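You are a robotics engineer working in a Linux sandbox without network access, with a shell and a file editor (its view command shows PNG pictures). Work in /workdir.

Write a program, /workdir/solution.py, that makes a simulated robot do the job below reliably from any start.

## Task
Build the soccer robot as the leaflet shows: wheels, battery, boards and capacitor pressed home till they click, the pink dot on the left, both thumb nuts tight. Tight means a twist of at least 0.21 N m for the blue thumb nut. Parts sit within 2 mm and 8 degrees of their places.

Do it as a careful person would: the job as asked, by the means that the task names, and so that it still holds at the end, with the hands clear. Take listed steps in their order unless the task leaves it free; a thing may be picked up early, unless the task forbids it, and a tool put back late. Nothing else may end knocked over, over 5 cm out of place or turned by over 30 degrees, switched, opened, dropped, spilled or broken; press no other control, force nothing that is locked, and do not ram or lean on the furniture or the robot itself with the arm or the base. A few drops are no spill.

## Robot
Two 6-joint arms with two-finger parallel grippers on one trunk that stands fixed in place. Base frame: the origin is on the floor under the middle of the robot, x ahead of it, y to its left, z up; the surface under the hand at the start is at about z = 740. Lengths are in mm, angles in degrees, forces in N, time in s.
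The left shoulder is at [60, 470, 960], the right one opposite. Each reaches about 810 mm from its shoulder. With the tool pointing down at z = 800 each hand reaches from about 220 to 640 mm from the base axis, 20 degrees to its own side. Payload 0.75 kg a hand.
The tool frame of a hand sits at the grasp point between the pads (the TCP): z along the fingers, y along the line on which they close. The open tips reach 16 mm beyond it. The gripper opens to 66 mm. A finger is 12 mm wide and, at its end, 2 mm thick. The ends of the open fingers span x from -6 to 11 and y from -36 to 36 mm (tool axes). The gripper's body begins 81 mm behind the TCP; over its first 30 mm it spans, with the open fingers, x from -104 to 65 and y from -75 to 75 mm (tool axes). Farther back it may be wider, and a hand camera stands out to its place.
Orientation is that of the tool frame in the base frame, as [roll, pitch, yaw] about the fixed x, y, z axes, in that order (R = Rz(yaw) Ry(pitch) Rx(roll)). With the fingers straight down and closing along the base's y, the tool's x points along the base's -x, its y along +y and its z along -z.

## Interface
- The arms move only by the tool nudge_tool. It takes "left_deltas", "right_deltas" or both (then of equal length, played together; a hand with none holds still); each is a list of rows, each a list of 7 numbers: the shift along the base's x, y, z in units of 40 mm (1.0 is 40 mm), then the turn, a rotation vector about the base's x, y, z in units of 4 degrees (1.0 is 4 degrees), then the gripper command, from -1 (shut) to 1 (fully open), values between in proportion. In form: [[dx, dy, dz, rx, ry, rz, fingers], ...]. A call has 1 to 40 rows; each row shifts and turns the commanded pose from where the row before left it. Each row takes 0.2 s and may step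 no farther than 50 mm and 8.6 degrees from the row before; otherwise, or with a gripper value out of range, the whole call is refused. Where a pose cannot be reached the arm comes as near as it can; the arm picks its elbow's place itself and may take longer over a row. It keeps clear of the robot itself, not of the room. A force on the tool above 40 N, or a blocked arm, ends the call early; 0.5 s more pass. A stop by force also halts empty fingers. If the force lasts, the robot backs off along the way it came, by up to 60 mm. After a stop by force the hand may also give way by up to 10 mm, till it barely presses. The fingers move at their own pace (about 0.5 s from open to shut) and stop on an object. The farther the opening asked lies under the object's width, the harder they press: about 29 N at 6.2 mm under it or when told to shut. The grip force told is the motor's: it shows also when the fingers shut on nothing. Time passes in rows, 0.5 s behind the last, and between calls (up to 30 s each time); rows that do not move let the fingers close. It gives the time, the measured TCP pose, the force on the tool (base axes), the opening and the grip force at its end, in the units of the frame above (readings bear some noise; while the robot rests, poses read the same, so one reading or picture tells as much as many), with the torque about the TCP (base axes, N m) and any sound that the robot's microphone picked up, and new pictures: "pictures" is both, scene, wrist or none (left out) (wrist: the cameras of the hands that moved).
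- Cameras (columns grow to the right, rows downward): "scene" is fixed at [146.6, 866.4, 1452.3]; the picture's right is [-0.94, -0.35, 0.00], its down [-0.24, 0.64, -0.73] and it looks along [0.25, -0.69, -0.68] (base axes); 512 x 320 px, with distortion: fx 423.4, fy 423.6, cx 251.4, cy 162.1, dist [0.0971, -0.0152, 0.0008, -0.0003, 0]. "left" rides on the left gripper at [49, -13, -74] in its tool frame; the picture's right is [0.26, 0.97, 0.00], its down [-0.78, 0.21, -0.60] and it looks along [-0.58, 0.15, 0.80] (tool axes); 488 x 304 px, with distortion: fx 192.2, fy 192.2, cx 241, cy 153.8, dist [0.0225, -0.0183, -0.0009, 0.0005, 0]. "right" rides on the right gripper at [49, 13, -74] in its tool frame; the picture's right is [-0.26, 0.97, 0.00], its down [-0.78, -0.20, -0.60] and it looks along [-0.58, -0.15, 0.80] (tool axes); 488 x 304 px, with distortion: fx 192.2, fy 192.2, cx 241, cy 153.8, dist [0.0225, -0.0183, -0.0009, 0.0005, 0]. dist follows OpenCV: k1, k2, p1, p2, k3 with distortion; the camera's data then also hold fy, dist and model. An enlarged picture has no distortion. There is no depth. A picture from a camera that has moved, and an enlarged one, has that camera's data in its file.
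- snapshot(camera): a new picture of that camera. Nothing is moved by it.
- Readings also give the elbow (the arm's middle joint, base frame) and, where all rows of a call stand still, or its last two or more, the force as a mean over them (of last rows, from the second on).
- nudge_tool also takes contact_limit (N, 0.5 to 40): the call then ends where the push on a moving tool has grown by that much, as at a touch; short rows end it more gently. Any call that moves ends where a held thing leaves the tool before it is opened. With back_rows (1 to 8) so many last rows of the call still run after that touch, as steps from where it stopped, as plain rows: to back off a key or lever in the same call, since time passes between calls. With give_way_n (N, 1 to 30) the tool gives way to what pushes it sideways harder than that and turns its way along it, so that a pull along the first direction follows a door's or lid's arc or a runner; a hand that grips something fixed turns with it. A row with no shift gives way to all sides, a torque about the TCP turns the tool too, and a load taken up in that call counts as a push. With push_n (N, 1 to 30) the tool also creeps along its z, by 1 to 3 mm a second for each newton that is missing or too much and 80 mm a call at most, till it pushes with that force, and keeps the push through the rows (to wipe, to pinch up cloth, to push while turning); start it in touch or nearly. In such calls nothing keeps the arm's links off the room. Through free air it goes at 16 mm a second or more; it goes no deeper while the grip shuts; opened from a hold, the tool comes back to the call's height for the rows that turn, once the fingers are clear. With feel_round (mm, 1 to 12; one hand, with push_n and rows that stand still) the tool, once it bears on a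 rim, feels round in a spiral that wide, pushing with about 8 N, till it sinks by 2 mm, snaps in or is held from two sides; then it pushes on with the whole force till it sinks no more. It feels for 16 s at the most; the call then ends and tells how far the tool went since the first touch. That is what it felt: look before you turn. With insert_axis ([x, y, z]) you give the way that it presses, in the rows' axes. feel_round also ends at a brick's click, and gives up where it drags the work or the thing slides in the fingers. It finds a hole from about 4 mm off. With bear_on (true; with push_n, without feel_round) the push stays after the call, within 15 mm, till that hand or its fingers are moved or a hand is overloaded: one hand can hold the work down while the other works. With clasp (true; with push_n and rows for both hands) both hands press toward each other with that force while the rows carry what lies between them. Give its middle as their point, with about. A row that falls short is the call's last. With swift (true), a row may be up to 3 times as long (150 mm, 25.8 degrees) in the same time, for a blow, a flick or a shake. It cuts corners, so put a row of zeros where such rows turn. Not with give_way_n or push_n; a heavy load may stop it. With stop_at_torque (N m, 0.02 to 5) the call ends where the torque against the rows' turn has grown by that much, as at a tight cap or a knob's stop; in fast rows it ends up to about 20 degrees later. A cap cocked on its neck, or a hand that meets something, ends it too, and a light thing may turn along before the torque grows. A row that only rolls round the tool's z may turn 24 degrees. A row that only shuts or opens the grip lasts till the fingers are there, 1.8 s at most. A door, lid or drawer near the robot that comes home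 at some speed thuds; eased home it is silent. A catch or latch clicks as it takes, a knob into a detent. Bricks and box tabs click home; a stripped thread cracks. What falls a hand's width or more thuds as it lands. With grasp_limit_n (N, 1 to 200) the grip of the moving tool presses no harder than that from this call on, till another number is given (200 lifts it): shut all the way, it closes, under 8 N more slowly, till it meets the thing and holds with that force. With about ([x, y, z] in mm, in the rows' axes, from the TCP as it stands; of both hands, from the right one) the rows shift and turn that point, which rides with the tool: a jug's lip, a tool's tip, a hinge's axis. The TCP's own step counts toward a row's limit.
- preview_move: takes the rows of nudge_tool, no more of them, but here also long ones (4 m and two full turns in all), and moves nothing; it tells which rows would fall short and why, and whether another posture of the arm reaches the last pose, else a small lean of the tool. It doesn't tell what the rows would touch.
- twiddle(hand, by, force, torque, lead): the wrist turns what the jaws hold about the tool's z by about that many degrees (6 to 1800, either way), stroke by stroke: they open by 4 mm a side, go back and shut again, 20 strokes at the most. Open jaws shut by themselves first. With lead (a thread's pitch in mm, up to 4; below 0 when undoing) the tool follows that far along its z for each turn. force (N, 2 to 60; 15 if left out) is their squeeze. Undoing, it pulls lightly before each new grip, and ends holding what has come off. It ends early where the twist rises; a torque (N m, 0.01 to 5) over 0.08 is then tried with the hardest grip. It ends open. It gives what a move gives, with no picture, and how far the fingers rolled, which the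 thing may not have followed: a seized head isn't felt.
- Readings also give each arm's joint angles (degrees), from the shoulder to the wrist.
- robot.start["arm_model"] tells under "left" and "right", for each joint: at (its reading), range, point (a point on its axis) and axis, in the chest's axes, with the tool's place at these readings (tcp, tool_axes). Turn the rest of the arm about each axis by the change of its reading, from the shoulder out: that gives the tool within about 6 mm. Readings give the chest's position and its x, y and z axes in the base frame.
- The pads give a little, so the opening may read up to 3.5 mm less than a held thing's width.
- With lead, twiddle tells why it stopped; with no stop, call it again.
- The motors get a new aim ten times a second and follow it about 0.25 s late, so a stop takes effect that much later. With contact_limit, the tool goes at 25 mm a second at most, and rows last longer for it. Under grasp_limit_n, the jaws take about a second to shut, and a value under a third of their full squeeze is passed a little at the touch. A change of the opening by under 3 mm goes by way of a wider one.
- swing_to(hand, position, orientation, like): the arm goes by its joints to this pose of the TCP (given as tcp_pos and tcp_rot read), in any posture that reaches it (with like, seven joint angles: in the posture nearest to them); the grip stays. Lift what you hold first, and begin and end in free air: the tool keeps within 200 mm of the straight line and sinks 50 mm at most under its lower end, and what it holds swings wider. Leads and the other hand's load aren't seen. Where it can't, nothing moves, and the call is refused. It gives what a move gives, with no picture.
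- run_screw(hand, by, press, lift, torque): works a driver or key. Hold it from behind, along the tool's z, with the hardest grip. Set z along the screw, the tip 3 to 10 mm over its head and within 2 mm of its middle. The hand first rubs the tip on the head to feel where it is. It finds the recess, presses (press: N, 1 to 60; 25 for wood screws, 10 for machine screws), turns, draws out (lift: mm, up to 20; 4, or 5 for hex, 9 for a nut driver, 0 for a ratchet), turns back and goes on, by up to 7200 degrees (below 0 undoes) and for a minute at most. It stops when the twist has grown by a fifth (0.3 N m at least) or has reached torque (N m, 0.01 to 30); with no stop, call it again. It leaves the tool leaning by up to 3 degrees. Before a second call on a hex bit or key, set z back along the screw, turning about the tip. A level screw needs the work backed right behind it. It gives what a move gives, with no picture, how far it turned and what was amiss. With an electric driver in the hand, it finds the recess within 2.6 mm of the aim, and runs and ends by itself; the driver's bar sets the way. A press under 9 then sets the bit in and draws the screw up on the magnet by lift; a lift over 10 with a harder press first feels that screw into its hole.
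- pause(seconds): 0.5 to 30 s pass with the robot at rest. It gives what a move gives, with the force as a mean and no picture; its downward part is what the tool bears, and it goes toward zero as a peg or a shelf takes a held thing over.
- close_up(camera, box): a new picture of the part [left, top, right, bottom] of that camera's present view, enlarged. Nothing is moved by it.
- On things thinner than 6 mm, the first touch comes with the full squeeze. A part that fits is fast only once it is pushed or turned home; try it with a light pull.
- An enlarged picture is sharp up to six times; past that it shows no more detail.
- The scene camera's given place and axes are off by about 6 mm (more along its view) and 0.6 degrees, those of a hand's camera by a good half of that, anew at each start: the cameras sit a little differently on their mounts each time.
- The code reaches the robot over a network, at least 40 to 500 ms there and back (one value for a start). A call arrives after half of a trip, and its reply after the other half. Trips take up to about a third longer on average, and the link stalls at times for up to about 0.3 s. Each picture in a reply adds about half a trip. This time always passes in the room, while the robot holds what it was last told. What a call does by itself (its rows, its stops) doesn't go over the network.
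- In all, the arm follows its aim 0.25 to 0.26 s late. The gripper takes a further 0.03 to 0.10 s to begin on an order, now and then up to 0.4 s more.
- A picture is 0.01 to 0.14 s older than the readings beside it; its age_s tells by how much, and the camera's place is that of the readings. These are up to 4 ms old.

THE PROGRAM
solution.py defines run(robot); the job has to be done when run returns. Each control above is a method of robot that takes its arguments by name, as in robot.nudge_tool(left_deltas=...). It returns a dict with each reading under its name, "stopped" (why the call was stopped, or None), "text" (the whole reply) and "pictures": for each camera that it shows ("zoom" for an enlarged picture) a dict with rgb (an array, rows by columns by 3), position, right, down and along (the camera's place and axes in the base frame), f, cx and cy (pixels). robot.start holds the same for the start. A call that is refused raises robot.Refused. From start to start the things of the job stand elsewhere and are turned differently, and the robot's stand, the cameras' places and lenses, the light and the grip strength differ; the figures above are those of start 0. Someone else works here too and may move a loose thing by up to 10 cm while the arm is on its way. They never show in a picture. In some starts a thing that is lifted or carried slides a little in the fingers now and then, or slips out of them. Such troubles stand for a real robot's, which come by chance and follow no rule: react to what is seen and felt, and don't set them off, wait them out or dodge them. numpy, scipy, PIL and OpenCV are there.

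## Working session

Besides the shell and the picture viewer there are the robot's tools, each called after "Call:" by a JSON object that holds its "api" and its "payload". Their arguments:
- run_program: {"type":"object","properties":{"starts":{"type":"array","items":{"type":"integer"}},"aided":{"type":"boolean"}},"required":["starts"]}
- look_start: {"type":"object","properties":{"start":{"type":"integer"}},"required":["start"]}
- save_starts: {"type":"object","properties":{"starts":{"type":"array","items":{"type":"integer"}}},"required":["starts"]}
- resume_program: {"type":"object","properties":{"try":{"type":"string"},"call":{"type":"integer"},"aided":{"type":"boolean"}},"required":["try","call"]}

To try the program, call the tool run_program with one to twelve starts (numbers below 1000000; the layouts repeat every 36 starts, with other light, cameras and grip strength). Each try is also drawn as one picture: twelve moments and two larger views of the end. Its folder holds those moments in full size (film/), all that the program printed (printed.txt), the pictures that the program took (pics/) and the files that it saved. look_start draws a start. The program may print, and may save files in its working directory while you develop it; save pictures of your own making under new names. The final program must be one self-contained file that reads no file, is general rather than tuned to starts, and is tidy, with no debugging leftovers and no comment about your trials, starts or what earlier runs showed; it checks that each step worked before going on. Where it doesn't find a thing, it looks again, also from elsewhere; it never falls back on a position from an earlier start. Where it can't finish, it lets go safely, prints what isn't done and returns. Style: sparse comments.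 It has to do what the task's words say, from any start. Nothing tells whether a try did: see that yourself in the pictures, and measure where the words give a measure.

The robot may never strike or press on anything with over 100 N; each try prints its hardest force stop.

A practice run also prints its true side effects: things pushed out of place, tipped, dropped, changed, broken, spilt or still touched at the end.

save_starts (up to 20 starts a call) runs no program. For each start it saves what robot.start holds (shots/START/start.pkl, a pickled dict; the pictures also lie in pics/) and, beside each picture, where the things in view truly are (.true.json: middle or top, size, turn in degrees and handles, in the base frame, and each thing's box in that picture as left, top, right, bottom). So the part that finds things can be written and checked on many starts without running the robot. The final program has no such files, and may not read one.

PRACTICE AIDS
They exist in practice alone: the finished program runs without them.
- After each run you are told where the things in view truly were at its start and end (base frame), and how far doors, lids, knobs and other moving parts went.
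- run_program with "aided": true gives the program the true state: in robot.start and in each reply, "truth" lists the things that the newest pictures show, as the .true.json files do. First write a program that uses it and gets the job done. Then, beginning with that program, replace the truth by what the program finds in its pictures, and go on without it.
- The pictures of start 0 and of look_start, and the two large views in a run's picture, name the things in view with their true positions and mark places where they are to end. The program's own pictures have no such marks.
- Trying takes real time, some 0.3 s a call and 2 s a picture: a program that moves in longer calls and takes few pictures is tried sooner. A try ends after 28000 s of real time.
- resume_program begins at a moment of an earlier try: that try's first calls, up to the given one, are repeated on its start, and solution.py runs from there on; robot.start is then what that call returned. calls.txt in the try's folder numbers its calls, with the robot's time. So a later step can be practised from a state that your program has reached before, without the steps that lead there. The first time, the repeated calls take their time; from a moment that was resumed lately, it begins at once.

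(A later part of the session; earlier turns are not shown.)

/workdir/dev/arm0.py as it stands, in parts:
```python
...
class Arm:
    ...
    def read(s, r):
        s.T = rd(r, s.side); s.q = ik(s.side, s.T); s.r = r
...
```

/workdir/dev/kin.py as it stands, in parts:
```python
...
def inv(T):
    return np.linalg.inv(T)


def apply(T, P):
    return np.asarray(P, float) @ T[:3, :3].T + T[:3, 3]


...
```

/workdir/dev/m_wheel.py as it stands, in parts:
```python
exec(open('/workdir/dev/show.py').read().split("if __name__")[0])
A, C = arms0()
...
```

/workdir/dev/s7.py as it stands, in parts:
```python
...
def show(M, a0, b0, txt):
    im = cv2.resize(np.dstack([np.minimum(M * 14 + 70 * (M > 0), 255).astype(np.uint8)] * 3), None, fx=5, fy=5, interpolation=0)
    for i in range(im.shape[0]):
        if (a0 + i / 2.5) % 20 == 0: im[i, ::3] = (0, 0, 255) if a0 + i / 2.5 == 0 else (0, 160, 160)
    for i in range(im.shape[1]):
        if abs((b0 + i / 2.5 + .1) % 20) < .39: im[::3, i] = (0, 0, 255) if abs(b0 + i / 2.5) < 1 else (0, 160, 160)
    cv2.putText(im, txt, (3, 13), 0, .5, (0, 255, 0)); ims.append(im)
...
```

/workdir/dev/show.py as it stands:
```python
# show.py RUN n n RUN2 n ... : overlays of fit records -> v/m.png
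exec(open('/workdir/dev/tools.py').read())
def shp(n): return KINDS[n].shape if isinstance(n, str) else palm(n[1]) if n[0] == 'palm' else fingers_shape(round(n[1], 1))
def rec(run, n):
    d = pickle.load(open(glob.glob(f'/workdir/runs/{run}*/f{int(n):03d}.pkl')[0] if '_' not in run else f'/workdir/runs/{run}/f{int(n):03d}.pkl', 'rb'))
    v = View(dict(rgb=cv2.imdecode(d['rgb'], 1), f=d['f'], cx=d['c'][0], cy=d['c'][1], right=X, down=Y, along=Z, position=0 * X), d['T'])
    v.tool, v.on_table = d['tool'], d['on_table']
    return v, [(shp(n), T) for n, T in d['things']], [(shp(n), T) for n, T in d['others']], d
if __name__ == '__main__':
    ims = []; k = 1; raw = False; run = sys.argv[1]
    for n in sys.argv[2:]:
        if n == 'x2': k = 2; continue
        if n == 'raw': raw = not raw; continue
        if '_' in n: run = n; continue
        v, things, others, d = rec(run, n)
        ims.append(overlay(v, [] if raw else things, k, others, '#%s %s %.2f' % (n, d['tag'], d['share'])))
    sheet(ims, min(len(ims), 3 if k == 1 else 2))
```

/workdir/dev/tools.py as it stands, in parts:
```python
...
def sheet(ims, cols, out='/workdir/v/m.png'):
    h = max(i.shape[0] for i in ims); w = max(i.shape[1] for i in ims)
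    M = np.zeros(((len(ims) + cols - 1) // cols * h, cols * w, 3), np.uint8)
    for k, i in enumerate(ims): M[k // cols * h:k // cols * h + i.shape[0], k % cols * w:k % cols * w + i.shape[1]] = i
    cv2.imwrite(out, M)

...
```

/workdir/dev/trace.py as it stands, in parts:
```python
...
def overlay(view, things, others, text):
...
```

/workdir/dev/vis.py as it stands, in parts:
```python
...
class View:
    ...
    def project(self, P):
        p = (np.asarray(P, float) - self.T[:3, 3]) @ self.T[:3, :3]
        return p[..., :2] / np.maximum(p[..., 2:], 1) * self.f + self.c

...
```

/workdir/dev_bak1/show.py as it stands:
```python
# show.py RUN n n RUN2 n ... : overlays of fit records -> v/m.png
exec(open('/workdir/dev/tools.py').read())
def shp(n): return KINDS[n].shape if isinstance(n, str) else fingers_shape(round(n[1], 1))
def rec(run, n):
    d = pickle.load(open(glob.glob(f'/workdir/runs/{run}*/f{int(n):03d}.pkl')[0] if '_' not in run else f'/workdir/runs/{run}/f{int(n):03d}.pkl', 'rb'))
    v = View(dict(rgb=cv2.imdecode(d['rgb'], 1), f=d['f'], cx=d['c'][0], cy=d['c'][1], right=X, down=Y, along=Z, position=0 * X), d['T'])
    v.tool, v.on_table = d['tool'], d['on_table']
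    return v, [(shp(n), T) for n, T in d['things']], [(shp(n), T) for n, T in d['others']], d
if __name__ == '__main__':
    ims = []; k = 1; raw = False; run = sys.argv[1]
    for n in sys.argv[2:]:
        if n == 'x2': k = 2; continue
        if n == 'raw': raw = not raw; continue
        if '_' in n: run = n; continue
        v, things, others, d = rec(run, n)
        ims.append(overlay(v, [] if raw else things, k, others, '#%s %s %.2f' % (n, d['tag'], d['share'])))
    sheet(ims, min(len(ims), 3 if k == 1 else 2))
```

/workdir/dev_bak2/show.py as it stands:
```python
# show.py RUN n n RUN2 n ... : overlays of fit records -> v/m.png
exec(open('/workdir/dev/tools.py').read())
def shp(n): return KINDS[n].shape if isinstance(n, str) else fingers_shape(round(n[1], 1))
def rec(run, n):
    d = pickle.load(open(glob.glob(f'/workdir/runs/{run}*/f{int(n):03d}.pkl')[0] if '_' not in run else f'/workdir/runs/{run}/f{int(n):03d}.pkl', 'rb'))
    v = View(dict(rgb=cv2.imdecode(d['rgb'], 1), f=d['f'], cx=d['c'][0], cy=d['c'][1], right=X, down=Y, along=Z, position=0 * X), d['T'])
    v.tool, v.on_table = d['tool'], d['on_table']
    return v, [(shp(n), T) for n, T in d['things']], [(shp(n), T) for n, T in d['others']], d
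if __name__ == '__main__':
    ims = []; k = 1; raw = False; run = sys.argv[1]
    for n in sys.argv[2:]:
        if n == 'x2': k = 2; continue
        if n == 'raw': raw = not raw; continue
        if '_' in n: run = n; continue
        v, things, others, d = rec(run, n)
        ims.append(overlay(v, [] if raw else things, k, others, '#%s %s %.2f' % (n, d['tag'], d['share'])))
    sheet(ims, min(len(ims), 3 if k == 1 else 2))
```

```bash
cd /workdir && W=150 ./tl 036_start2 871 9999 'meet\|gripped\|taken' | grep -v near | head -60
```

```text
871 watch 3.7 244.1 [93.7 14.7 -31.6] [-11.1 -47.1 -87.5] 2.6
872 #70 sight 0.00 [0 0 0.] [0 0 0.] sd 2.0 
872 #71 find 0.85 [0 0 0.] [0 0.1 0 ] sd 0.13 T457,-61,899 E452,-64,900
872 #72 sight 0.85 [0.4 -1.4 -0.3] [-0.1 0 -0.2] sd 0.95 
872 #73 find 0.90 [-0.8 0.5 -0.7] [0.2 0.4 0.3] sd 0.75 T457,-61,899 E453,-66,899
872 aim [0.5 0.8 -19.9 0.2 -0.4 -0.3] [2.4 1. 1.3]
874 #74 sight 0.00 [0 0 0.] [0 0 0.] sd 2.0 
874 #75 find 0.86 [0 0 -0.] [0.1 0 0 ] sd 0.13 T458,-62,894 E454,-64,894
874 #76 sight 0.85 [0.9 -1.4 -0.5] [-0.1 0 -0.3] sd 1.01 
874 #77 find 0.87 [-0.6 -0.1 -0.3] [0.1 0.3 0.2] sd 0.74 T458,-62,894 E454,-66,893
874 aim [-0.3 1.1 -14.4 0.3 0.1 -0.2] [2.5 1.1 1.3]
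879 #78 sight 0.00 [0 0 0.] [0 0 0.] sd 2.0 
879 #79 find 0.85 [0 0 -0.1] [0 0 -0.] sd 0.13 T458,-61,900 E453,-64,900
879 #80 sight 0.84 [0.7 -1.2 -0.5] [-0.1 0 -0.4] sd 1.01 
879 #81 find 0.91 [-0.1 0.2 -0.2] [0.2 0.3 0.3] sd 0.78 T458,-61,900 E454,-65,899
879 aim [-0.8 0.6 -20.1 -0.1 0 -0.2] [2.5 1.1 1.3]
880 #82 sight 0.00 [0 0 0.] [0 0 0.] sd 2.0 
880 #83 find 0.85 [0 0 0.1] [0 0 0.] sd 0.13 T458,-61,894 E453,-63,894
880 #84 sight 0.88 [0.7 -1.1 -0.5] [-0.1 0 -0.4] sd 1.01 
880 #85 find 0.90 [-0.4 0.3 -0.3] [0 0.2 0.3] sd 0.74 T458,-61,894 E454,-65,894
880 aim [-0.1 0.6 -14.8 0.2 0.2 -0.2] [2.5 1.1 1.3]
885 down 71.0 72.5 [-0.3 0.8 0 -0.1 0.5 -0.1] [11.3 12.1 -1.6] 
886 down 68.5 71.7 [-0.5 0.7 0 -0.3 0.6 -0.1] [10.2 11. -1.3] 
890 rocked 67.1 [0.2 1.1 0 0.4 -0.3 0.1] [-9.4 -9.2 -2.3] 
891 down 64.6 64.6 [0.5 0.3 0 0.4 -0.2 -0.1] [1.3 1.7 1.6] 
892 down 62.1 59.5 [0.8 0.9 0 0.7 -0.5 -0.1] [-7.5 -7. -0.9] 
893 down 50.5 50.6 [0 0.9 0 0.7 -0.4 0 ] [0.6 1. 2.3] 
895 down 41.6 41.6 [-0.1 1. 0 0.7 -0.4 0.1] [0.8 2.3 1.6] 
896 down 32.6 32.8 [-0.2 0.7 0 0.7 -0.4 0.2] [0.9 1.6 1.6] 
898 down 23.8 24.5 [-0.1 1.2 0 0.7 -0.3 0.2] [0.8 1. 2. ] 
899 down 15.5 13.6 [0 1.3 0 0.4 -0.4 0.2] [3. 3.9 0.8] 
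900 down 5.0 4.1 [1. 0.5 0 0.5 -0.3 0.1] [0.8 0.1 1.6] 
901 down 1.6 1.7 [0.4 0.8 0 0.4 -0.1 -0.3] [1.2 2.1 1.3] 
902 down -0.9 0.4 [-0.2 -0.1 0 0 -0.2 -0.1] [3.6 4.4 8.7] 
903 down -3.4 0.4 [-0.1 -0.1 0 0 -0.2 -0.1] [-3.3 -5. 8.2] 
903 #86 sight 0.85 [-0.1 0.5 -0.8] [-0.1 -0.1 -0.1] sd 1.1 
903 #87 find 0.85 [0 0.1 0 ] [0.1 0.1 0 ] sd 0.13 T458,-60,811 E453,-63,811
903 #88 sight 0.92 [0.3 -1.2 -0.5] [0 0 -0.3] sd 2.0 
903 #89 find 0.88 [0.8 0.5 -1.1] [-0.4 0.1 0.4] sd 1.0 T458,-60,811 E454,-64,811
903 aim [-0.5 -0.6 -0.5 0.1 -0.2 0 ] [0.5 0.5 1.3] [-0.1 0.2 -0.2 -0.1 0.1 0.1] [-0.9 -0.4 0.9 0.3 0 -0.3]
903 left 1.2 [-0.5 -0.5 0 0.1 -0.2 0 ] [-3.3 -5. 8.2] 
910 #90 sight 0.84 [-0.1 -0.8 0 ] [0 0 0.] sd 2.0 
910 #91 find 0.88 [1.1 0 0.1] [-0.2 0.2 0.1] sd 0.9 T458,-60,811 E454,-64,811
910 after [1.1 0 0.1 -0.2 0.2 0.1] [0.9 0.5 0.7 0.5 0.5 0.5]
910 SAVED deck call 503
```

```bash
cd /workdir && CAP=40 MOST=4 ./go nut 036_start2 503
```

```text
(no output)
```

Call:
{"api": "resume_program", "payload": {"try": "036_start2", "call": 503, "aided": true}}

```text
start 2: the program ran to its end; ended at 1858 s after 345 calls; force stops 0; side effects: bot capacitor is still touched; picture: runs/037_start2/film.png
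truly, at the start (base frame, mm): gear motor middle [518.0, 162.0, 774.0], turned 53.0 degrees; gear motor middle [595.0, 144.0, 774.0], turned 154.0 degrees; gear motor middle [274.0, 104.0, 774.0], turned -96.0 degrees; gear motor middle [274.0, -160.0, 774.0], turned -103.0 degrees; kicker solenoid middle [619.0, 392.0, 752.0], turned -87.0 degrees; green circuit deck middle [533.0, -285.0, 766.0], turned -90.0 degrees; black marker bar middle [314.0, -315.0, 756.0], turned -91.0 degrees; white spacer middle [331.0, -169.0, 760.0], turned -121.0 degrees; white spacer middle [584.0, -63.0, 760.0], turned 129.0 degrees; yellow robot wheel middle [363.0, 109.0, 748.0], turned -85.0 degrees; yellow robot wheel middle [313.0, 190.0, 748.0], turned -15.0 degrees; yellow robot wheel middle [343.0, 281.0, 748.0], turned 164.0 degrees; yellow robot wheel middle [597.0, 259.0, 748.0], turned -93.0 degrees; orange battery middle [555.0, -439.0, 753.0], turned 28.0 degrees; red driver board middle [394.0, -253.0, 768.0], turned -90.0 degrees; blue control board middle [394.0, -329.0, 768.0], turned -90.0 degrees
truly, at the end (base frame, mm): gear motor middle [412.0, -112.0, 788.0], turned -36.0 degrees; gear motor middle [496.0, -16.0, 788.0], turned -45.0 degrees; gear motor middle [495.0, -106.0, 788.0], turned 44.0 degrees; gear motor middle [414.0, -7.0, 788.0], turned -146.0 degrees; kicker solenoid middle [396.0, -60.0, 786.0], turned -91.0 degrees; green circuit deck middle [457.0, -60.0, 811.0], turned -91.0 degrees; black marker bar middle [314.0, -315.0, 756.0], turned -91.0 degrees; white spacer middle [331.0, -169.0, 760.0], turned -121.0 degrees; white spacer middle [584.0, -63.0, 760.0], turned 129.0 degrees; yellow robot wheel middle [515.0, -126.0, 788.0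], turned -136.0 degrees; yellow robot wheel middle [516.0, 4.0, 788.0], turned -45.0 degrees; yellow robot wheel middle [396.0, -135.0, 788.0], turned 144.0 degrees; orange battery middle [454.0, -62.0, 819.0], turned -91.0 degrees; red driver board middle [394.0, -253.0, 768.0], turned -90.0 degrees; blue control board middle [394.0, -329.0, 768.0], turned -90.0 degrees; blue thumb nut middle [324.0, -103.0, 747.0], turned -65.0 degrees
                                                                   ^^^^^^^^^^^^^^
<run_path>.Enough
```

```bash
cd /workdir; ./sm 037_start2; W=190 ./tl 037_start2 0 1250 'sight\|find\|meet\|near' | head -75
```

```text
910:batR(0.0) 934:batR(0.0) [ok battery 556]
   1041 studied capacitor 4 0.56 0.59 [-0.3 0.1 -1. -0.4 0.8 0. ]
1041:capR-hand(14.1) 1069:capR-hand(5.3) 1100:capL(0.2) 
   1109 route right -1.6 250 38
   1235 TROUBLE a short step leaves the reach of the arm
1243:capL-park(9.8) 1273:capR(0.0) 
   1288 TROUBLE the capacitor is not where it was
   1380 refound capacitor 4 (array([ 501.4, -132.8, 804.5]), np.float64(0.62), array([-1., -0., -0.]))
   1461 studied capacitor 4 0.00 0.00 [0. 0. 0. 0. 0. 0.]
   1461 TROUBLE the capacitor is not where it was
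   1590 refound capacitor 5 (array([ 688.5, -213.3, 752.3]), np.float64(0.58), array([-1., -0., 0.]))
   1654 studied capacitor 4 0.00 0.00 [0. 0. 0. 0. 0. 0.]
   1654 TROUBLE the capacitor is not where it was
   1823 refound capacitor 7 (array([ 395.4, -141. , 803.8]), np.float64(0.55), array([-1., -0., -0.]))
   arm.follow(self.route(arm, q))
   if tag == 'note' and a[0] == 'WAY' and len(TROUBLES) >= MOST or time.time() - BEGUN > CAP * 60: raise Enough()
910 WAY battery right 0.0 True None [0 0 -1. 0 -3. 23.6]
932 gripped battery 31.3 32 [-0.8 -0.5 0.2 -0.2 0.2 -0.2]
934 WAY battery right 0.0 True None [0 0 -1. -0.1 -3.1 22.6]
953 watch 4.1 197.9 [93. -18.8 -31.6] [-13.3 -45.7 -87.9] 13.6
954 aim [0.2 0.1 -20.5 -0.2 -0.9 -0.3] [0.4 0.3 0.3] [-0.2 -0.3 -1.9 -0.2 0.5 0 ] [-1.4 -0.3 0.9 0 -0.8 0 ]
956 aim [-0.3 -0.1 -13.3 0.4 -0.1 -0.2] [0.3 0.3 0.3] [0.2 0.4 0.7 -0.5 0.3 0.1] [-1.4 0.2 0.2 0.2 -0.1 0.1]
961 aim [-0.3 1. -17.7 0.1 0.4 0.2] [0.3 0.3 0.3] [0.1 0.3 0.5 -0.2 -0.1 0 ] [0.4 -0.1 -0.2 0 0.3 -0.1]
963 aim [-1.3 -0.6 -15.7 -0.5 0.2 -0.1] [0.3 0.3 0.3] [0.3 0.6 1. -0.2 0.4 0.1] [-2.6 0.4 0.4 0.3 -0.5 0.5]
968 down 14.4 17.1 [-1. 0.2 0 -0.7 0.7 0 ] [6.9 8.1 -3.7] 
969 down 12.6 15.7 [-0.7 0.3 0 -0.7 0.6 0.1] [10.2 11.4 -2.4] 
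970 down 11.2 15.9 [-0.4 0 0 -0.5 0.8 0 ] [6. 7.2 -3.4] 
975 rocked 11.0 [-1.7 0.1 0 0.3 0.1 -0.1] [-3.7 -4. -0.4] 
976 down 8.5 10.2 [-0.2 -0.3 0 0.2 -0.2 0 ] [0 -0.6 2. ] 
977 down 6.0 8.3 [0 0.1 0 0.3 -0.2 0 ] [-1.8 -0.8 3.8] 
978 down 3.8 7.4 [-0.4 0 0 0.2 -0.1 0 ] [0.8 0.4 5. ] 
979 down 2.9 7.0 [-0.5 0.1 0 0.2 -0.1 0 ] [-2.8 -1.3 4.4] 
979 aim [-0.8 -0.1 -1. -0.6 0.1 -0.1] [0.3 0.3 0.3] [0.3 0.8 0.8 0.1 0.3 0 ] [-2.1 0 0.8 0 -1.2 0.4]
979 left 7.2 [-0.8 -0.2 0 -0.6 0.1 -0.1] [-2.8 -1.3 4.4] 
981 down 4.7 7.3 [-0.9 -0.2 0 0.1 -0.1 -0.1] [-11.3 -12.5 1. ] 
982 down 2.8 6.6 [-0.9 -0.3 0 0.2 0 -0.1] [3.8 2.5 6.1] 
987 rocked 6.0 [-1.1 0.6 0 0.3 0.1 -0.1] [1.5 1.4 -1.7] 
988 down 1.5 5.1 [-0.8 0.6 0 0.2 0 0 ] [3.8 2.7 8.2] 
988 aim [-0.5 0.5 0.3 0.4 0.6 -0.1] [0.3 0.3 0.3] [-0.1 0 -0.3 -0.2 -0.2 0 ] [1.1 -0.3 -0.2 0 0.3 0.1]
988 left 3.9 [-0.7 0.6 0 0.4 0.6 -0.1] [3.8 2.7 8.2] 
990 push 6 [-0.8 0.7 -2.9 0.2 0.4 -0.1] [-2. -2.1 9.3] None
991 ~ heard: snap
991 push 9 [0.3 0.9 0.4 0.3 0 -0.1] [4.8 5.1 11.8] heard: snap None
997 after [-0.2 -0.3 -0.5 -1.1 -1.1 -1.5] [0.9 0.3 0.3 0.4 0.5 0.7]
997 SAVED battery call 556
1041 studied capacitor 4 0.56 0.59 [-0.3 0.1 -1. -0.4 0.8 0 ]
1041 keyed 303 122.1 19.3
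1041 WAY capacitor right 14.1 None left [0.4 0.7 0.5 -3.4 -5.9 12.6]
1067 gripped capacitor 20.6 22 [-4.3 2.2 -3.3 0.1 0.7 0.5]
1069 WAY capacitor right 5.3 None left [0.5 0.7 0.5 -7.2 -7.6 11.2]
1089 taken 21.8 22 [-0.1 -0.4 1.9 -0.3 0.2 -0.1]
1100 WAY capacitor left 0.2 True None [0.3 -0.1 -0.9 -4.3 0.7 40.6]
1109 route right -1.6 250 38
1120 watch 4.4 300.0 [93.3 -17.7 -31.4] [-16.5 -5.9 -98.5] 0.0
1121 aim [0.6 -0.9 -16. 0.3 0.2 0.4] [0.4 0.3 0.4] [-1.2 0 -6.1 -0.2 -0.3 0 ] [-1.2 0.1 1.1 0.9 -1. 0.2]
1123 aim [0.1 0.3 -15.9 0.4 -0.7 0 ] [0.5 0.3 0.4] [-0.6 -0.6 -2.4 -0.4 -0.1 0.1] [-2.4 0.8 0.9 0.7 -0.8 0.1]
1127 down 9.2 9.7 [-1.1 0.4 0 0.1 0 0.2] [-6.9 10.7 0.8] 
1128 down 6.7 7.9 [-0.9 0.9 0 0.2 0 0 ] [2.4 -3.8 4.3] 
1129 down 4.2 7.8 [-1.3 1. 0 0.3 0.2 0.1] [2.6 -4.3 6.8] 
1134 rocked 7.6 [-2.6 1.3 0 0.4 0.2 0.1] [-1.3 3.8 4.3] 
1135 down 3.1 7.2 [-3.5 2. 0 0.8 0.8 0 ] [7.5 -13.9 10.6] 
1135 aim [-3.3 2.3 0 0.3 0.6 -0.3] [0.5 0.3 0.5] [0 -0.3 0 -0.1 0 0 ] [-0.3 0.4 0 0 -0.1 0 ]
1135 left 9.0 [-3.6 2.4 0 0.3 0.6 -0.3] [7.5 -13.9 10.6] 
1137 down 6.5 9.1 [-3.3 1.7 0 0.3 0.7 0 ] [9.3 -15.4 9.9] 
1139 down 4.6 9.1 [-3.3 1.7 0 0.5 0.8 0.4] [5. -5.3 9. ] 
1143 rocked 8.7 [-4.9 2.6 0 1.1 0.7 0.3] [2. -0.4 4.9] 
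1144 down 4.2 8.8 [-4.1 2.1 0 0.9 0.4 0.1] [-2.7 8.4 2.5] 
1144 aim [-4.4 2.1 0 0.7 0.1 0.1] [0.5 0.3 0.5] [0 -0.2 0.3 -0.1 0 0 ] [-0.3 0.3 0 0 0 0 ]
1144 left 9.0 [-4.5 2.4 0 0.7 0.1 0.1] [-2.7 8.4 2.5] 
1148 aim [-2.1 3. -19. 1. -0.2 4.7] [0.5 0.3 0.4] [-0.3 -0.2 -1.1 -0.1 0 0 ] [0.4 0.1 0.1 0.1 -0.1 0 ]
1150 aim [-0.7 -1. -12.1 1.8 0.2 0.4] [0.5 0.3 0.4] [-0.5 -0.6 -1.7 -0.3 -0.1 0.1] [-0.1 0.3 0.3 0.6 -0.2 0.1]
1155 down 9.7 9.6 [-0.2 -0.4 0 0 -0.2 0 ] [-7.1 15.5 0.4] 
1156 down 7.1 8.1 [-1.4 1.2 0 0.4 0.2 0.1] [3.8 -4.8 5.8] 
1157 down 4.6 8.0 [-1.5 1. 0 0.3 0.3 0 ] [3. -4.8 7. ] 
1161 rocked 7.9 [-2.9 1.3 0 0.4 0.4 0.2] [-3.2 9. 2.1] 
1162 down 3.4 7.5 [-3.2 1.5 0 0.5 0.5 0.2] [7.9 -13.6 10.3] 
1162 aim [-3.3 1.6 -1.8 0.4 0.2 0.2] [0.5 0.3 0.4] [0.2 -0.3 1.2 -0.3 0 0 ] [-2.8 0.8 0.5 0.5 -0.1 0 ]
1162 left 10.8 [-3.4 1.8 0 0.4 0.2 0.2] [7.9 -13.6 10.3] 
1164 down 8.3 10.9 [-3.4 0.9 0 0.2 0.2 0.1] [2.6 -3.4 6.3] 
1166 down 6.4 10.7 [-4.1 0.9 0 0.3 0.8 0.1] [4.6 -6. 9.5] 
1170 rocked 10.6 [-4.5 -0.3 0 0.3 0.5 0 ] [2.2 -1.9 5.1] 
1171 down 6.1 10.4 [-5. 0 0 0.5 0.6 -0.1] [5. -6.6 8.9] 
1171 aim [-5.4 0 -1.5 0.1 0.2 -0.1] [0.5 0.3 0.4] [0.3 -0.1 1.5 -0.1 -0.1 0 ] [-3.2 0.8 0.5 -0.1 0.1 0 ]
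1171 left 10.5 [-5.5 0 0 0.1 0.2 -0.1] [5. -6.6 8.9] 
1175 aim [-3.6 0.8 -18.5 0.4 -0.3 -7.7] [0.5 0.3 0.4] [-0.4 -0.5 -1.1 -0.1 0.1 0 ] [1.2 0.1 -0.1 0 0 0 ]
1177 aim [-1.3 -1.4 -11.8 -0.4 -0.1 0.2] [0.5 0.3 0.4] [-0.3 0.3 -1.8 0.3 0.1 -0.1] [1.6 -0.5 -0.1 -0.1 0.1 0.1]
1182 down 9.8 11.5 [-1. -0.7 0 0.6 0.4 0.3] [5.7 -10.4 -0.1] 
1183 down 7.3 8.5 [-0.6 0.3 0 1.3 0.5 0.3] [8. -15.6 -0.6] 
1184 down 4.8 5.9 [0.2 -0.2 0 1.4 0.4 0.4] [9. -15.7 -0.3] 
1185 down 2.3 3.1 [-0.4 1.3 0 0.3 0.2 0.3] [-7.5 12.7 -0.7] 
1186 down -0.2 -0.4 [0.8 -0.4 0 0 -0.1 0.3] [1.9 -3.6 3.5] 
```

```bash
cd /workdir && W=170 ./tl 037_start2 1186 1290 'sight\|meet\|near' | head -70
```

```text
1186 down -0.2 -0.4 [0.8 -0.4 0 0 -0.1 0.3] [1.9 -3.6 3.5] 
1187 down -2.9 -0.8 [0.4 1. 0 0.2 -0.1 0.3] [-8.1 14. 2. ] 
1188 down -4 -1.1 [0 2.5 0 0.5 0.1 0.3] [0.6 -2.2 8.3] 
1188 #90 find 0.90 [0.1 0 0.1] [-0.1 -0.1 0 ] sd 0.85 
1188 #92 find 0.66 [-0.3 0.5 -0.8] [0.1 0 0 ] sd 2.24 
1188 aim [1.4 2.4 1. 0.7 -0.1 0 ] [0.5 0.3 0.5] [-0.1 0.2 -0.7 0.1 0 0 ] [0.2 -0.3 0.1 0 0 0 ]
1188 left 0.1 [1.4 2.7 0 0.7 -0.1 0 ] [0.6 -2.2 8.3] 
1191 push 6 [1.5 2.4 0.1 0.6 0 0.1] [1. -3.7 11.7] None
1192 push 9 [2.6 0.9 0.6 0.3 -0.4 0.2] [-4.6 6.6 11.5] None
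1193 push 12 [2.4 0.3 0.6 0.2 -0.4 0.1] [-1.3 -0.3 15.1] None
1194 push 15 [2.3 -0.3 1.2 0.1 -0.3 -0.1] [5.3 -13.4 19.7] None
1196 push 18 [2.3 -0.6 1.5 0 -0.2 -0.2] [2.2 -3.2 20.3] None
1197 push 21 [2.5 -1.3 2.3 0 -0.3 -0.2] [5.6 -11.2 21.2] None
1198 push 24 [5. -2.8 10.7 -0.7 -1. -0.1] [1.3 -5.4 19.2] None
1202 #94 find 0.31 [-0.5 0.2 0.2] [-0.2 -1. 0 ] sd 1.47 
1202 #95 find 0.34 [-0.4 0.1 0.2] [-0.1 -0.9 0 ] sd 1.54 
1202 #96 find 0.50 [0.6 -0.3 -0.1] [1.3 2.7 0 ] sd 2.47 
1202 #97 find 0.31 [-2.5 0.9 0.6] [-1. -2.9 0 ] sd 3.96 
1202 #98 find 0.26 [-0.3 0.1 0 ] [0.1 0 0 ] sd 1.68 
1202 #99 find 0.31 [-4.1 1.3 0.6] [-1.2 -3.8 -0.1] sd 2.8 
1202 #100 find 0.21 [-5.7 2.1 -0.2] [1. 2.9 -0.1] sd 2.34 
1202 #101 find 0.23 [-2.1 0.6 0.7] [-0.2 -1.3 -0.2] sd 2.3 
1202 #103 find 0.76 [-0.7 1.1 11. ] [-0.2 0 0 ] sd 2.24 
1202 aim [2.5 -1.2 -30.7 0.9 4.6 12. ] [0.5 0.4 0.5] [0.7 0.8 10.7 0.3 1.4 0 ] [1.3 -0.3 -0.3 0.5 1.4 0 ]
1205 #105 find 0.43 [0.1 0 0 ] [0 0 0.] sd 0.89 
1205 #106 find 0.42 [0.1 0 0.1] [0.2 0.2 0 ] sd 1.36 
1205 #107 find 0.52 [1.8 -0.4 -0.4] [0.5 3.1 0 ] sd 2.3 
1205 #108 find 0.44 [-1.9 0.2 0.7] [-0.1 -1.2 0 ] sd 2.66 
1205 #109 find 0.38 [-1.3 0.4 0.1] [0 -0.3 0 ] sd 2.78 
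1205 #110 find 0.40 [-3.7 0.4 1.1] [-0.4 -4.3 0 ] sd 4.19 
1205 #111 find 0.35 [0.1 0 0.2] [0 -0.3 0 ] sd 1.5 
1205 #112 find 0.22 [-4.8 0.6 1.3] [-0.1 -1.2 -0.1] sd 2.39 
1205 #114 find 0.45 [0.2 1. -0.5] [0 0 -0.] sd 2.25 
1205 aim [-3.7 0.5 -0.1 1. 8.9 0.1] [0.6 0.4 0.6] [0.3 0.5 -0.4 0.3 -0.3 0.1] [0 -0.5 0.2 0.3 -0.4 0.1]
1211 #116 find 0.22 [-0.2 0 0 ] [0 0 -0.] sd 0.99 
1211 #117 find 0.26 [-0.3 0 0 ] [0.1 0.3 0 ] sd 1.33 
1211 #118 find 0.39 [3.6 -0.7 0.3] [0.2 -0.5 0.1] sd 2.34 
1211 #119 find 0.26 [-2.8 0.5 0.9] [-0.6 -2.2 0.1] sd 2.66 
1211 #120 find 0.25 [-1.9 0.1 2.3] [0.2 -0.9 0.1] sd 3.64 
1211 #121 find 0.28 [-3.7 0.4 1.8] [-0.3 -4.8 -0.1] sd 4.14 
1211 #122 find 0.22 [-0.8 0.2 0 ] [0 0.3 0 ] sd 1.71 
1211 #123 find 0.23 [-3.2 0.5 1.1] [0.1 -1.8 -0.2] sd 3.1 
1211 #125 find 0.37 [0.2 1. 1.2] [0 0.1 0 ] sd 2.19 
1211 aim [-0.1 1.1 -19.6 0.5 -0.7 0.2] [2.9 2.9 2.9]
1214 #127 find 0.26 [-0.1 0 0 ] [0 0 -0.] sd 1.03 
1214 #128 find 0.26 [-0.9 0.2 -0.1] [0.1 1.2 0 ] sd 3.37 
1214 #129 find 0.37 [0.4 -0.1 0.2] [-0.3 -0.1 0 ] sd 1.96 
1214 #130 find 0.36 [0.6 -0.1 -0.3] [-0.1 -1. 0 ] sd 2.1 
1214 #131 find 0.29 [-0.5 0.1 -0.2] [0.1 0.3 0 ] sd 1.74 
1214 #132 find 0.31 [-1.8 0.2 0.8] [-0.2 -2.2 0 ] sd 4.17 
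1214 #133 find 0.33 [-1.1 -0.1 1. ] [0.8 0.9 0.4] sd 2.64 
1214 #134 find 0.23 [3.3 -0.4 -1.2] [0.5 3.3 0 ] sd 3.93 
1214 #136 find 0.45 [0.3 1.1 0.8] [0 0 0.] sd 2.11 
1214 aim [-0.9 -1.4 -11.1 -0.3 -0.4 0.1] [2.1 0.7 0.7] [0.4 1.1 0.7 0 0 0 ] [0 0 0 0 0 0.]
1219 down 6.2 2.2 [-0.1 -0.6 0 -0.5 -0.5 0.1] [3.5 -7.3 3.1] 
1220 down -0.3 0.3 [-1.3 0.5 0 -0.2 -0.2 0.1] [2.9 -4.2 3.4] 
1221 down -2.8 -5.8 [-0.2 -1.2 0 -0.6 -0.4 0.1] [3.7 -5.2 3. ] 
1221 #138 find 0.37 [0 0 0.] [0.1 0 0 ] sd 0.98 
1221 #139 find 0.37 [0 -0.1 0.1] [0.2 0.1 0 ] sd 1.68 
1221 #140 find 0.31 [0.2 0.1 -0.1] [-0.1 0.1 0 ] sd 2.03 
1221 #141 find 0.34 [-1.6 0.1 1. ] [0 -2.2 -0.1] sd 4.05 
1221 #142 find 0.44 [-0.4 -0.4 2.3] [-0.2 -1.9 0 ] sd 2.76 
1221 #143 find 0.32 [-2. 0.3 0.9] [-0.3 -2.4 0 ] sd 4.16 
1221 #144 find 0.44 [-0.3 0 0.2] [-0.1 -0.4 -0.1] sd 1.84 
1221 #145 find 0.15 [1.7 -0.3 0 ] [0.3 1.2 -0.1] sd 4.09 
1221 #147 find 0.66 [0.3 0.5 0.4] [0.1 -0.1 0 ] sd 2.33 
1221 aim [-0.2 0 6.1 -0.6 -0.5 0.2] [2.2 0.8 0.8] [0.2 0.5 0.4 0 0 0 ] [0 0 0 0 0 0.]
1221 left -6.1 [0 -0.3 0 -0.6 -0.5 0.2] [3.7 -5.2 3. ] 
1224 push 6 [0.8 -2.9 13. -1. -0.6 0.1] [0.7 -1.8 4.4] None
1225 push 9 [1. -3.1 13.1 -0.8 -0.8 0.1] [-4.1 6.7 5.5] None
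```

```bash
cd /workdir && W=170 ./tl 037_start2 1060 1136 'near\|down\|aim' | head -30
```

```text
1060 #30 find 0.77 [0.1 0.6 0.5] [0.4 0.8 -0.3] sd 2.68 
1062 #31 find 0.82 [-0.2 -0.9 -0.8] [-0.6 -0.4 0.4] sd 1.82 
1067 gripped capacitor 20.6 22 [-4.3 2.2 -3.3 0.1 0.7 0.5]
1069 #32 find 0.30 [0.1 0.6 -0.3] [0.2 0 -0.2] sd 1.74 
1069 #33 find 0.23 [0 0.1 -0.2] [-1.1 0.2 -0.5] sd 1.14 
1069 #34 find 0.36 [0 0.5 -0.4] [0.3 0 0.1] sd 2.07 
1069 #35 find 0.15 [1.5 6. -3.1] [-0.7 0.4 -0.7] sd 2.92 
1069 #36 find 0.31 [0.7 2.2 0.1] [-0.5 -0.1 -0.1] sd 3.63 
1069 #37 find 0.18 [0.1 -3.6 -2.9] [-0.6 0.1 0 ] sd 1.73 
1069 #38 find 0.31 [0 2.5 -0.3] [-1.8 0.2 0 ] sd 3.26 
1069 WAY capacitor right 5.3 None left [0.5 0.7 0.5 -7.2 -7.6 11.2]
1084 #39 find 0.36 [-0.1 0.2 0 ] [0.1 0.1 -0.1] sd 1.27 
1084 #40 find 0.28 [-0.1 0.1 0.2] [0.1 0.1 -0.1] sd 1.41 
1084 #41 find 0.40 [-0.3 0.4 -0.1] [0.3 0.3 -0.2] sd 1.06 
1084 #42 find 0.23 [0.8 -2.5 -2.8] [0.4 0.3 -0.3] sd 1.85 
1084 #43 find 0.28 [-0.1 0.2 -0.9] [0.5 0.5 -0.9] sd 2.13 
1084 #44 find 0.21 [-0.1 0.3 0.1] [0 0 0.] sd 1.2 
1084 #45 find 0.25 [0 0.1 0.4] [0 0.1 0.1] sd 1.76 
1084 #46 meet 0.48 [6.2 2.7 3.2] [-1.6 -1.6 0 ] sd 0.9 
1086 #47 meet 0.62 [-1. 0.4 0.1] [-0.3 0.5 -0.6] sd 0.63 
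1089 taken 21.8 22 [-0.1 -0.4 1.9 -0.3 0.2 -0.1]
1100 #48 find 0.86 [-2.9 0.2 1.9] [-3.1 -0.5 -3.4] sd 2.29 
1100 WAY capacitor left 0.2 True None [0.3 -0.1 -0.9 -4.3 0.7 40.6]
1109 route right -1.6 250 38
1120 watch 4.4 300.0 [93.3 -17.7 -31.4] [-16.5 -5.9 -98.5] 0.0
1121 #49 sight 0.83 [-0.2 -1.2 0.1] [-0.1 0.1 0.1] sd 0.17 
1121 #50 find 0.88 [0.2 0 0.2] [-0.1 0.1 0 ] sd 0.64 
1121 #51 sight 0.72 [0.8 -0.6 -0.4] [0.1 -0.1 0 ] sd 0.39 
1121 #52 find 0.92 [0 0 -7.2] [-1. 0.7 -0.2] sd 2.01 
1123 #53 sight 0.83 [-0.1 -1.1 -0.1] [-0.1 0 0.1] sd 0.19 
```

```bash
cd /workdir && ./py dev/show.py 037_start2 31 34 47 50 52 90 92 103 raw 90 92 52 34
```

```text
(no output)
```

View /workdir/v/m.png

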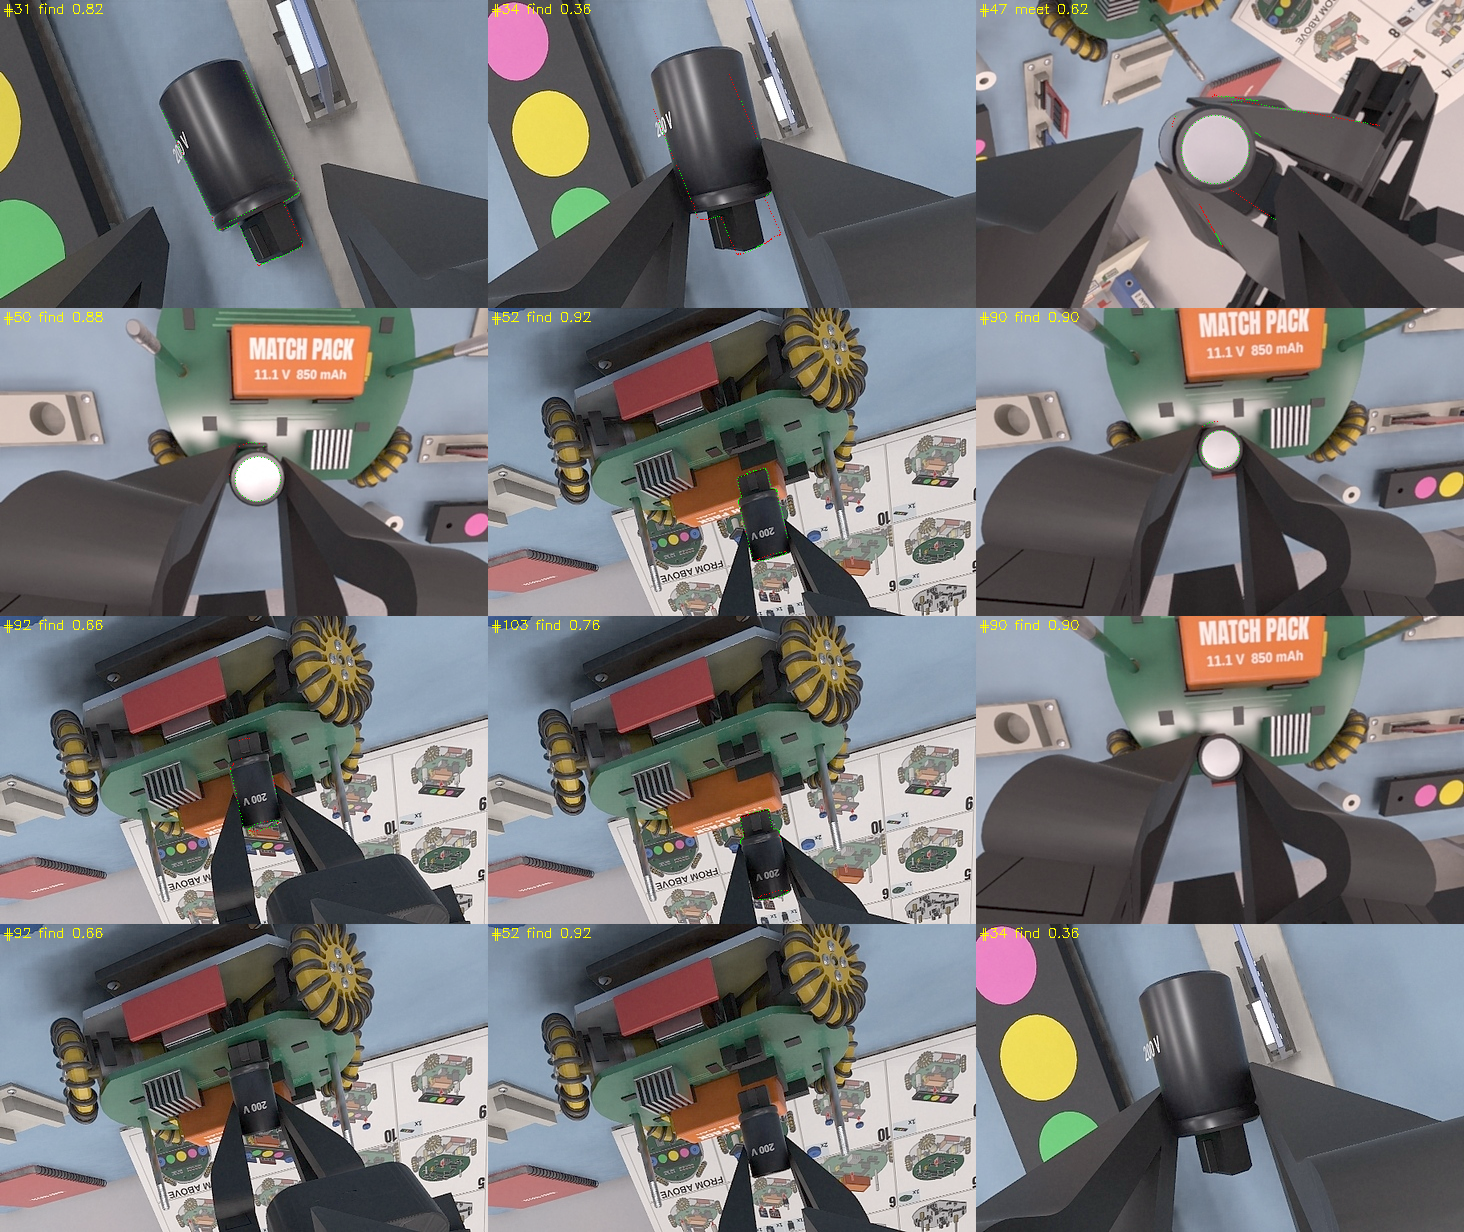

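```bash
cd /workdir && cat > dev/x.py <<'EOF'
exec(open('/workdir/dev/show.py').read().split("if __name__")[0])
ims = []
for n in (52, 56, 60, 92, 103):
    v, things, others, d = rec('037_start2', n)
    c = v.project(apply(things[0][1], (0, 0, 8))).astype(int)
    for th in ([], things):
        im = overlay(v, th, 4, others); x, y = c * 4
        ims.append(cv2.putText(im[max(y - 170, 0):y + 190, x - 140:x + 140].copy(), '%d %s' % (n, d['tag']), (3, 13), 0, .5, (0, 255, 255), 1))
sheet(ims[::2] + ims[1::2], 5)
EOF
./py dev/x.py
```

```text
(no output)
```

View /workdir/v/m.png

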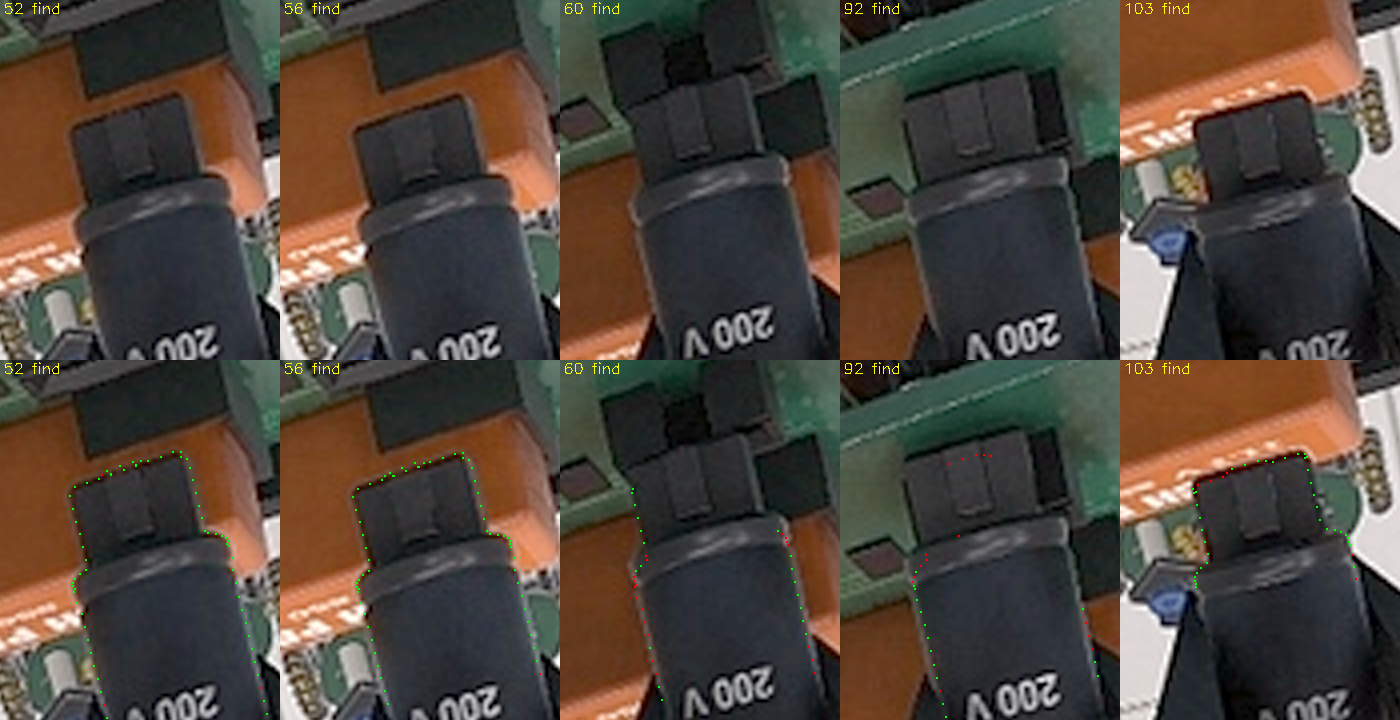

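```bash
cd /workdir && ls runs/037_start2 | grep -v "^f[0-9]*.pkl" | head -20; sed -n '528,536p' runs/037_start2/calls.txt | cut -c1-260; ls runs/037_start2/pics | head -4
```

```text
calls.txt
film
film.png
log.txt
pics
printed.txt
s0556.pkl
solution.py
528 961.7 s close_up
529 963.4 s nudge_tool
530 963.5 s close_up
531 964.1 s close_up
532 965.9 s nudge_tool
533 967.3 s nudge_tool
534 968.3 s nudge_tool
535 969.4 s nudge_tool
536 970.4 s nudge_tool
556_zoom.json
556_zoom.png
561_zoom.json
561_zoom.png
```

```bash
cd /workdir && W=170 ./tl 037_start2 1120 1136 | head -24; W=170 ./tl 037_start2 953 968 'sight'; cat > dev/x.py <<'EOF'
exec(open('/workdir/dev/show.py').read().split("if __name__")[0])
ims = []
for n in (48, 50, 54, 58, 90):
    v, things, others, d = rec('037_start2', n)
    T = things[0][1]
    print(n, apply(inv(v.T), apply(T, [(0,0,45),(0,0,0)])), apply(inv(v.tool), apply(T, [(0,0,45),(0,0,0)])).ravel(), v.f)
    c = v.project(apply(things[0][1], (0, 0, 30))).astype(int)
    for th in ([], things):
        im = overlay(v, th, 3, others); x, y = c * 3
        ims.append(cv2.putText(im[max(y - 150, 0):y + 150, max(x - 140, 0):x + 140].copy(), '%d %s' % (n, d['tag']), (3, 13), 0, .5, (0, 255, 255), 1))
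sheet(ims[::2] + ims[1::2], 5)
EOF
./py dev/x.py
```

```text
1120 watch 4.4 300.0 [93.3 -17.7 -31.4] [-16.5 -5.9 -98.5] 0.0
1121 #49 sight 0.83 [-0.2 -1.2 0.1] [-0.1 0.1 0.1] sd 0.17 
1121 #50 find 0.88 [0.2 0 0.2] [-0.1 0.1 0 ] sd 0.64 
1121 #51 sight 0.72 [0.8 -0.6 -0.4] [0.1 -0.1 0 ] sd 0.39 
1121 #52 find 0.92 [0 0 -7.2] [-1. 0.7 -0.2] sd 2.01 
1121 aim [0.6 -0.9 -16. 0.3 0.2 0.4] [0.4 0.3 0.4] [-1.2 0 -6.1 -0.2 -0.3 0 ] [-1.2 0.1 1.1 0.9 -1. 0.2]
1123 near 11.8 [0.6 -0.3 0 ] [0.2 0 0.1] [-6.6 11.5 -0.3]
1123 #53 sight 0.83 [-0.1 -1.1 -0.1] [-0.1 0 0.1] sd 0.19 
1123 #54 find 0.81 [0 0 0.1] [0 0.4 0 ] sd 0.74 
1123 #55 sight 0.72 [0.9 -0.6 -0.5] [0.1 -0.1 0.1] sd 0.38 
1123 #56 find 0.90 [1.8 -1.4 -3.3] [-1.2 0.8 -0.1] sd 1.94 
1123 aim [0.1 0.3 -15.9 0.4 -0.7 0 ] [0.5 0.3 0.4] [-0.6 -0.6 -2.4 -0.4 -0.1 0.1] [-2.4 0.8 0.9 0.7 -0.8 0.1]
1125 near 6.2 [-0.7 -0.4 0 ] [0.3 0 0.3] [2.7 -4.4 4.8]
1126 near 2.7 [-0.6 -0.6 0 ] [0.1 -0.1 0.3] [-8.4 15.6 0.9]
1127 down 9.2 9.7 [-1.1 0.4 0 0.1 0 0.2] [-6.9 10.7 0.8] 
1128 down 6.7 7.9 [-0.9 0.9 0 0.2 0 0 ] [2.4 -3.8 4.3] 
1129 down 4.2 7.8 [-1.3 1. 0 0.3 0.2 0.1] [2.6 -4.3 6.8] 
1134 rocked 7.6 [-2.6 1.3 0 0.4 0.2 0.1] [-1.3 3.8 4.3] 
1135 down 3.1 7.2 [-3.5 2. 0 0.8 0.8 0 ] [7.5 -13.9 10.6] 
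1135 #57 sight 0.85 [0.2 -1. 0.5] [-0.2 0.3 -0.2] sd 0.18 
1135 #58 find 0.90 [0.5 -0.2 0.1] [0.1 0.3 0 ] sd 0.89 
1135 #59 sight 0.72 [1.2 -0.3 -0.5] [0 -0.6 -0.1] sd 0.41 
1135 #60 find 0.75 [0.2 -0.8 0 ] [-0.1 0 0 ] sd 2.08 
1135 aim [-3.3 2.3 0 0.3 0.6 -0.3] [0.5 0.3 0.5] [0 -0.3 0 -0.1 0 0 ] [-0.3 0.4 0 0 -0.1 0 ]
953 watch 4.1 197.9 [93. -18.8 -31.6] [-13.3 -45.7 -87.9] 13.6
954 #5 find 0.79 [0.1 0.2 0.5] [0.7 0.1 -0.2] sd 0.43 T454,-62,849 E448,-65,848
954 #7 find 0.80 [1.2 -0.1 -2.8] [-0.2 1.3 0 ] sd 1.21 T454,-62,849 E452,-66,849
954 aim [0.2 0.1 -20.5 -0.2 -0.9 -0.3] [0.4 0.3 0.3] [-0.2 -0.3 -1.9 -0.2 0.5 0 ] [-1.4 -0.3 0.9 0 -0.8 0 ]
956 near 10.6 [0.2 0.8 0 ] [0.2 -0.4 -0.2] [3. 2.4 1.2]
956 #9 find 0.82 [0 0.1 0 ] [0.2 0 -0.1] sd 0.48 T455,-62,843 E450,-66,841
956 #11 find 0.79 [1.6 0.2 0.5] [-0.6 0.4 0 ] sd 0.88 T455,-62,842 E452,-67,842
956 aim [-0.3 -0.1 -13.3 0.4 -0.1 -0.2] [0.3 0.3 0.3] [0.2 0.4 0.7 -0.5 0.3 0.1] [-1.4 0.2 0.2 0.2 -0.1 0.1]
958 near 5.4 [0.9 1.3 0 ] [0.8 -0.5 -0.1] [-2.9 -1.6 0.7]
959 near 1.9 [0.9 1.4 0 ] [0.9 -0.6 -0.1] [-4.5 -5.1 1.5]
961 #13 find 0.80 [0 0 0.] [0.2 0 0 ] sd 0.45 T455,-63,848 E450,-67,847
961 #15 find 0.66 [-0.4 0.4 0.7] [-0.2 -0.4 0.1] sd 0.89 T455,-63,848 E450,-67,847
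961 aim [-0.3 1. -17.7 0.1 0.4 0.2] [0.3 0.3 0.3] [0.1 0.3 0.5 -0.2 -0.1 0 ] [0.4 -0.1 -0.2 0 0.3 -0.1]
963 near 15.0 [-1.4 -0.6 0 ] [-0.5 0.7 -0.1] [9.4 11.2 -1.5]
963 #17 find 0.77 [0 0 0.] [-0.1 0 -0.1] sd 0.45 T456,-62,845 E451,-65,844
963 #19 find 0.76 [2.9 0.1 0.6] [-0.5 0.9 -0.4] sd 1.06 T456,-62,845 E454,-66,845
963 aim [-1.3 -0.6 -15.7 -0.5 0.2 -0.1] [0.3 0.3 0.3] [0.3 0.6 1. -0.2 0.4 0.1] [-2.6 0.4 0.4 0.3 -0.5 0.5]
966 near 7.9 [-1. -0.7 0 ] [-0.6 0.7 -0.1] [11.6 12. -2.6]
967 near 5.9 [-0.3 -1. 0 ] [-0.6 0.7 -0.2] [10.8 10.5 -1.8]
968 down 14.4 17.1 [-1. 0.2 0 -0.7 0.7 0 ] [6.9 8.1 -3.7] 
48 [[  0.89  -4.5   83.82]
 [ -2.97 -17.96 126.58]] [ 5.57 -0.46 -2.65 -9.54 -0.52 39.73] 623.7
50 [[  0.89  -4.62  83.59]
 [ -2.92 -18.01 126.38]] [ 5.79 -0.52 -2.77 -9.36 -0.51 39.6 ] 221.7
54 [[  0.87  -4.67  83.42]
 [ -2.95 -17.79 126.3 ]] [ 5.92 -0.58 -2.87 -9.5  -0.5  39.41] 214.4
58 [[  1.08  -5.26  83.17]
 [ -2.85 -18.15 126.1 ]] [ 6.58 -0.54 -2.72 -9.08 -0.51 39.46] 183.2
90 [[  1.44  -6.44  82.01]
 [ -2.65 -18.36 125.21]] [ 8.25 -0.62 -2.95 -8.35 -0.5  38.87] 183.2
```

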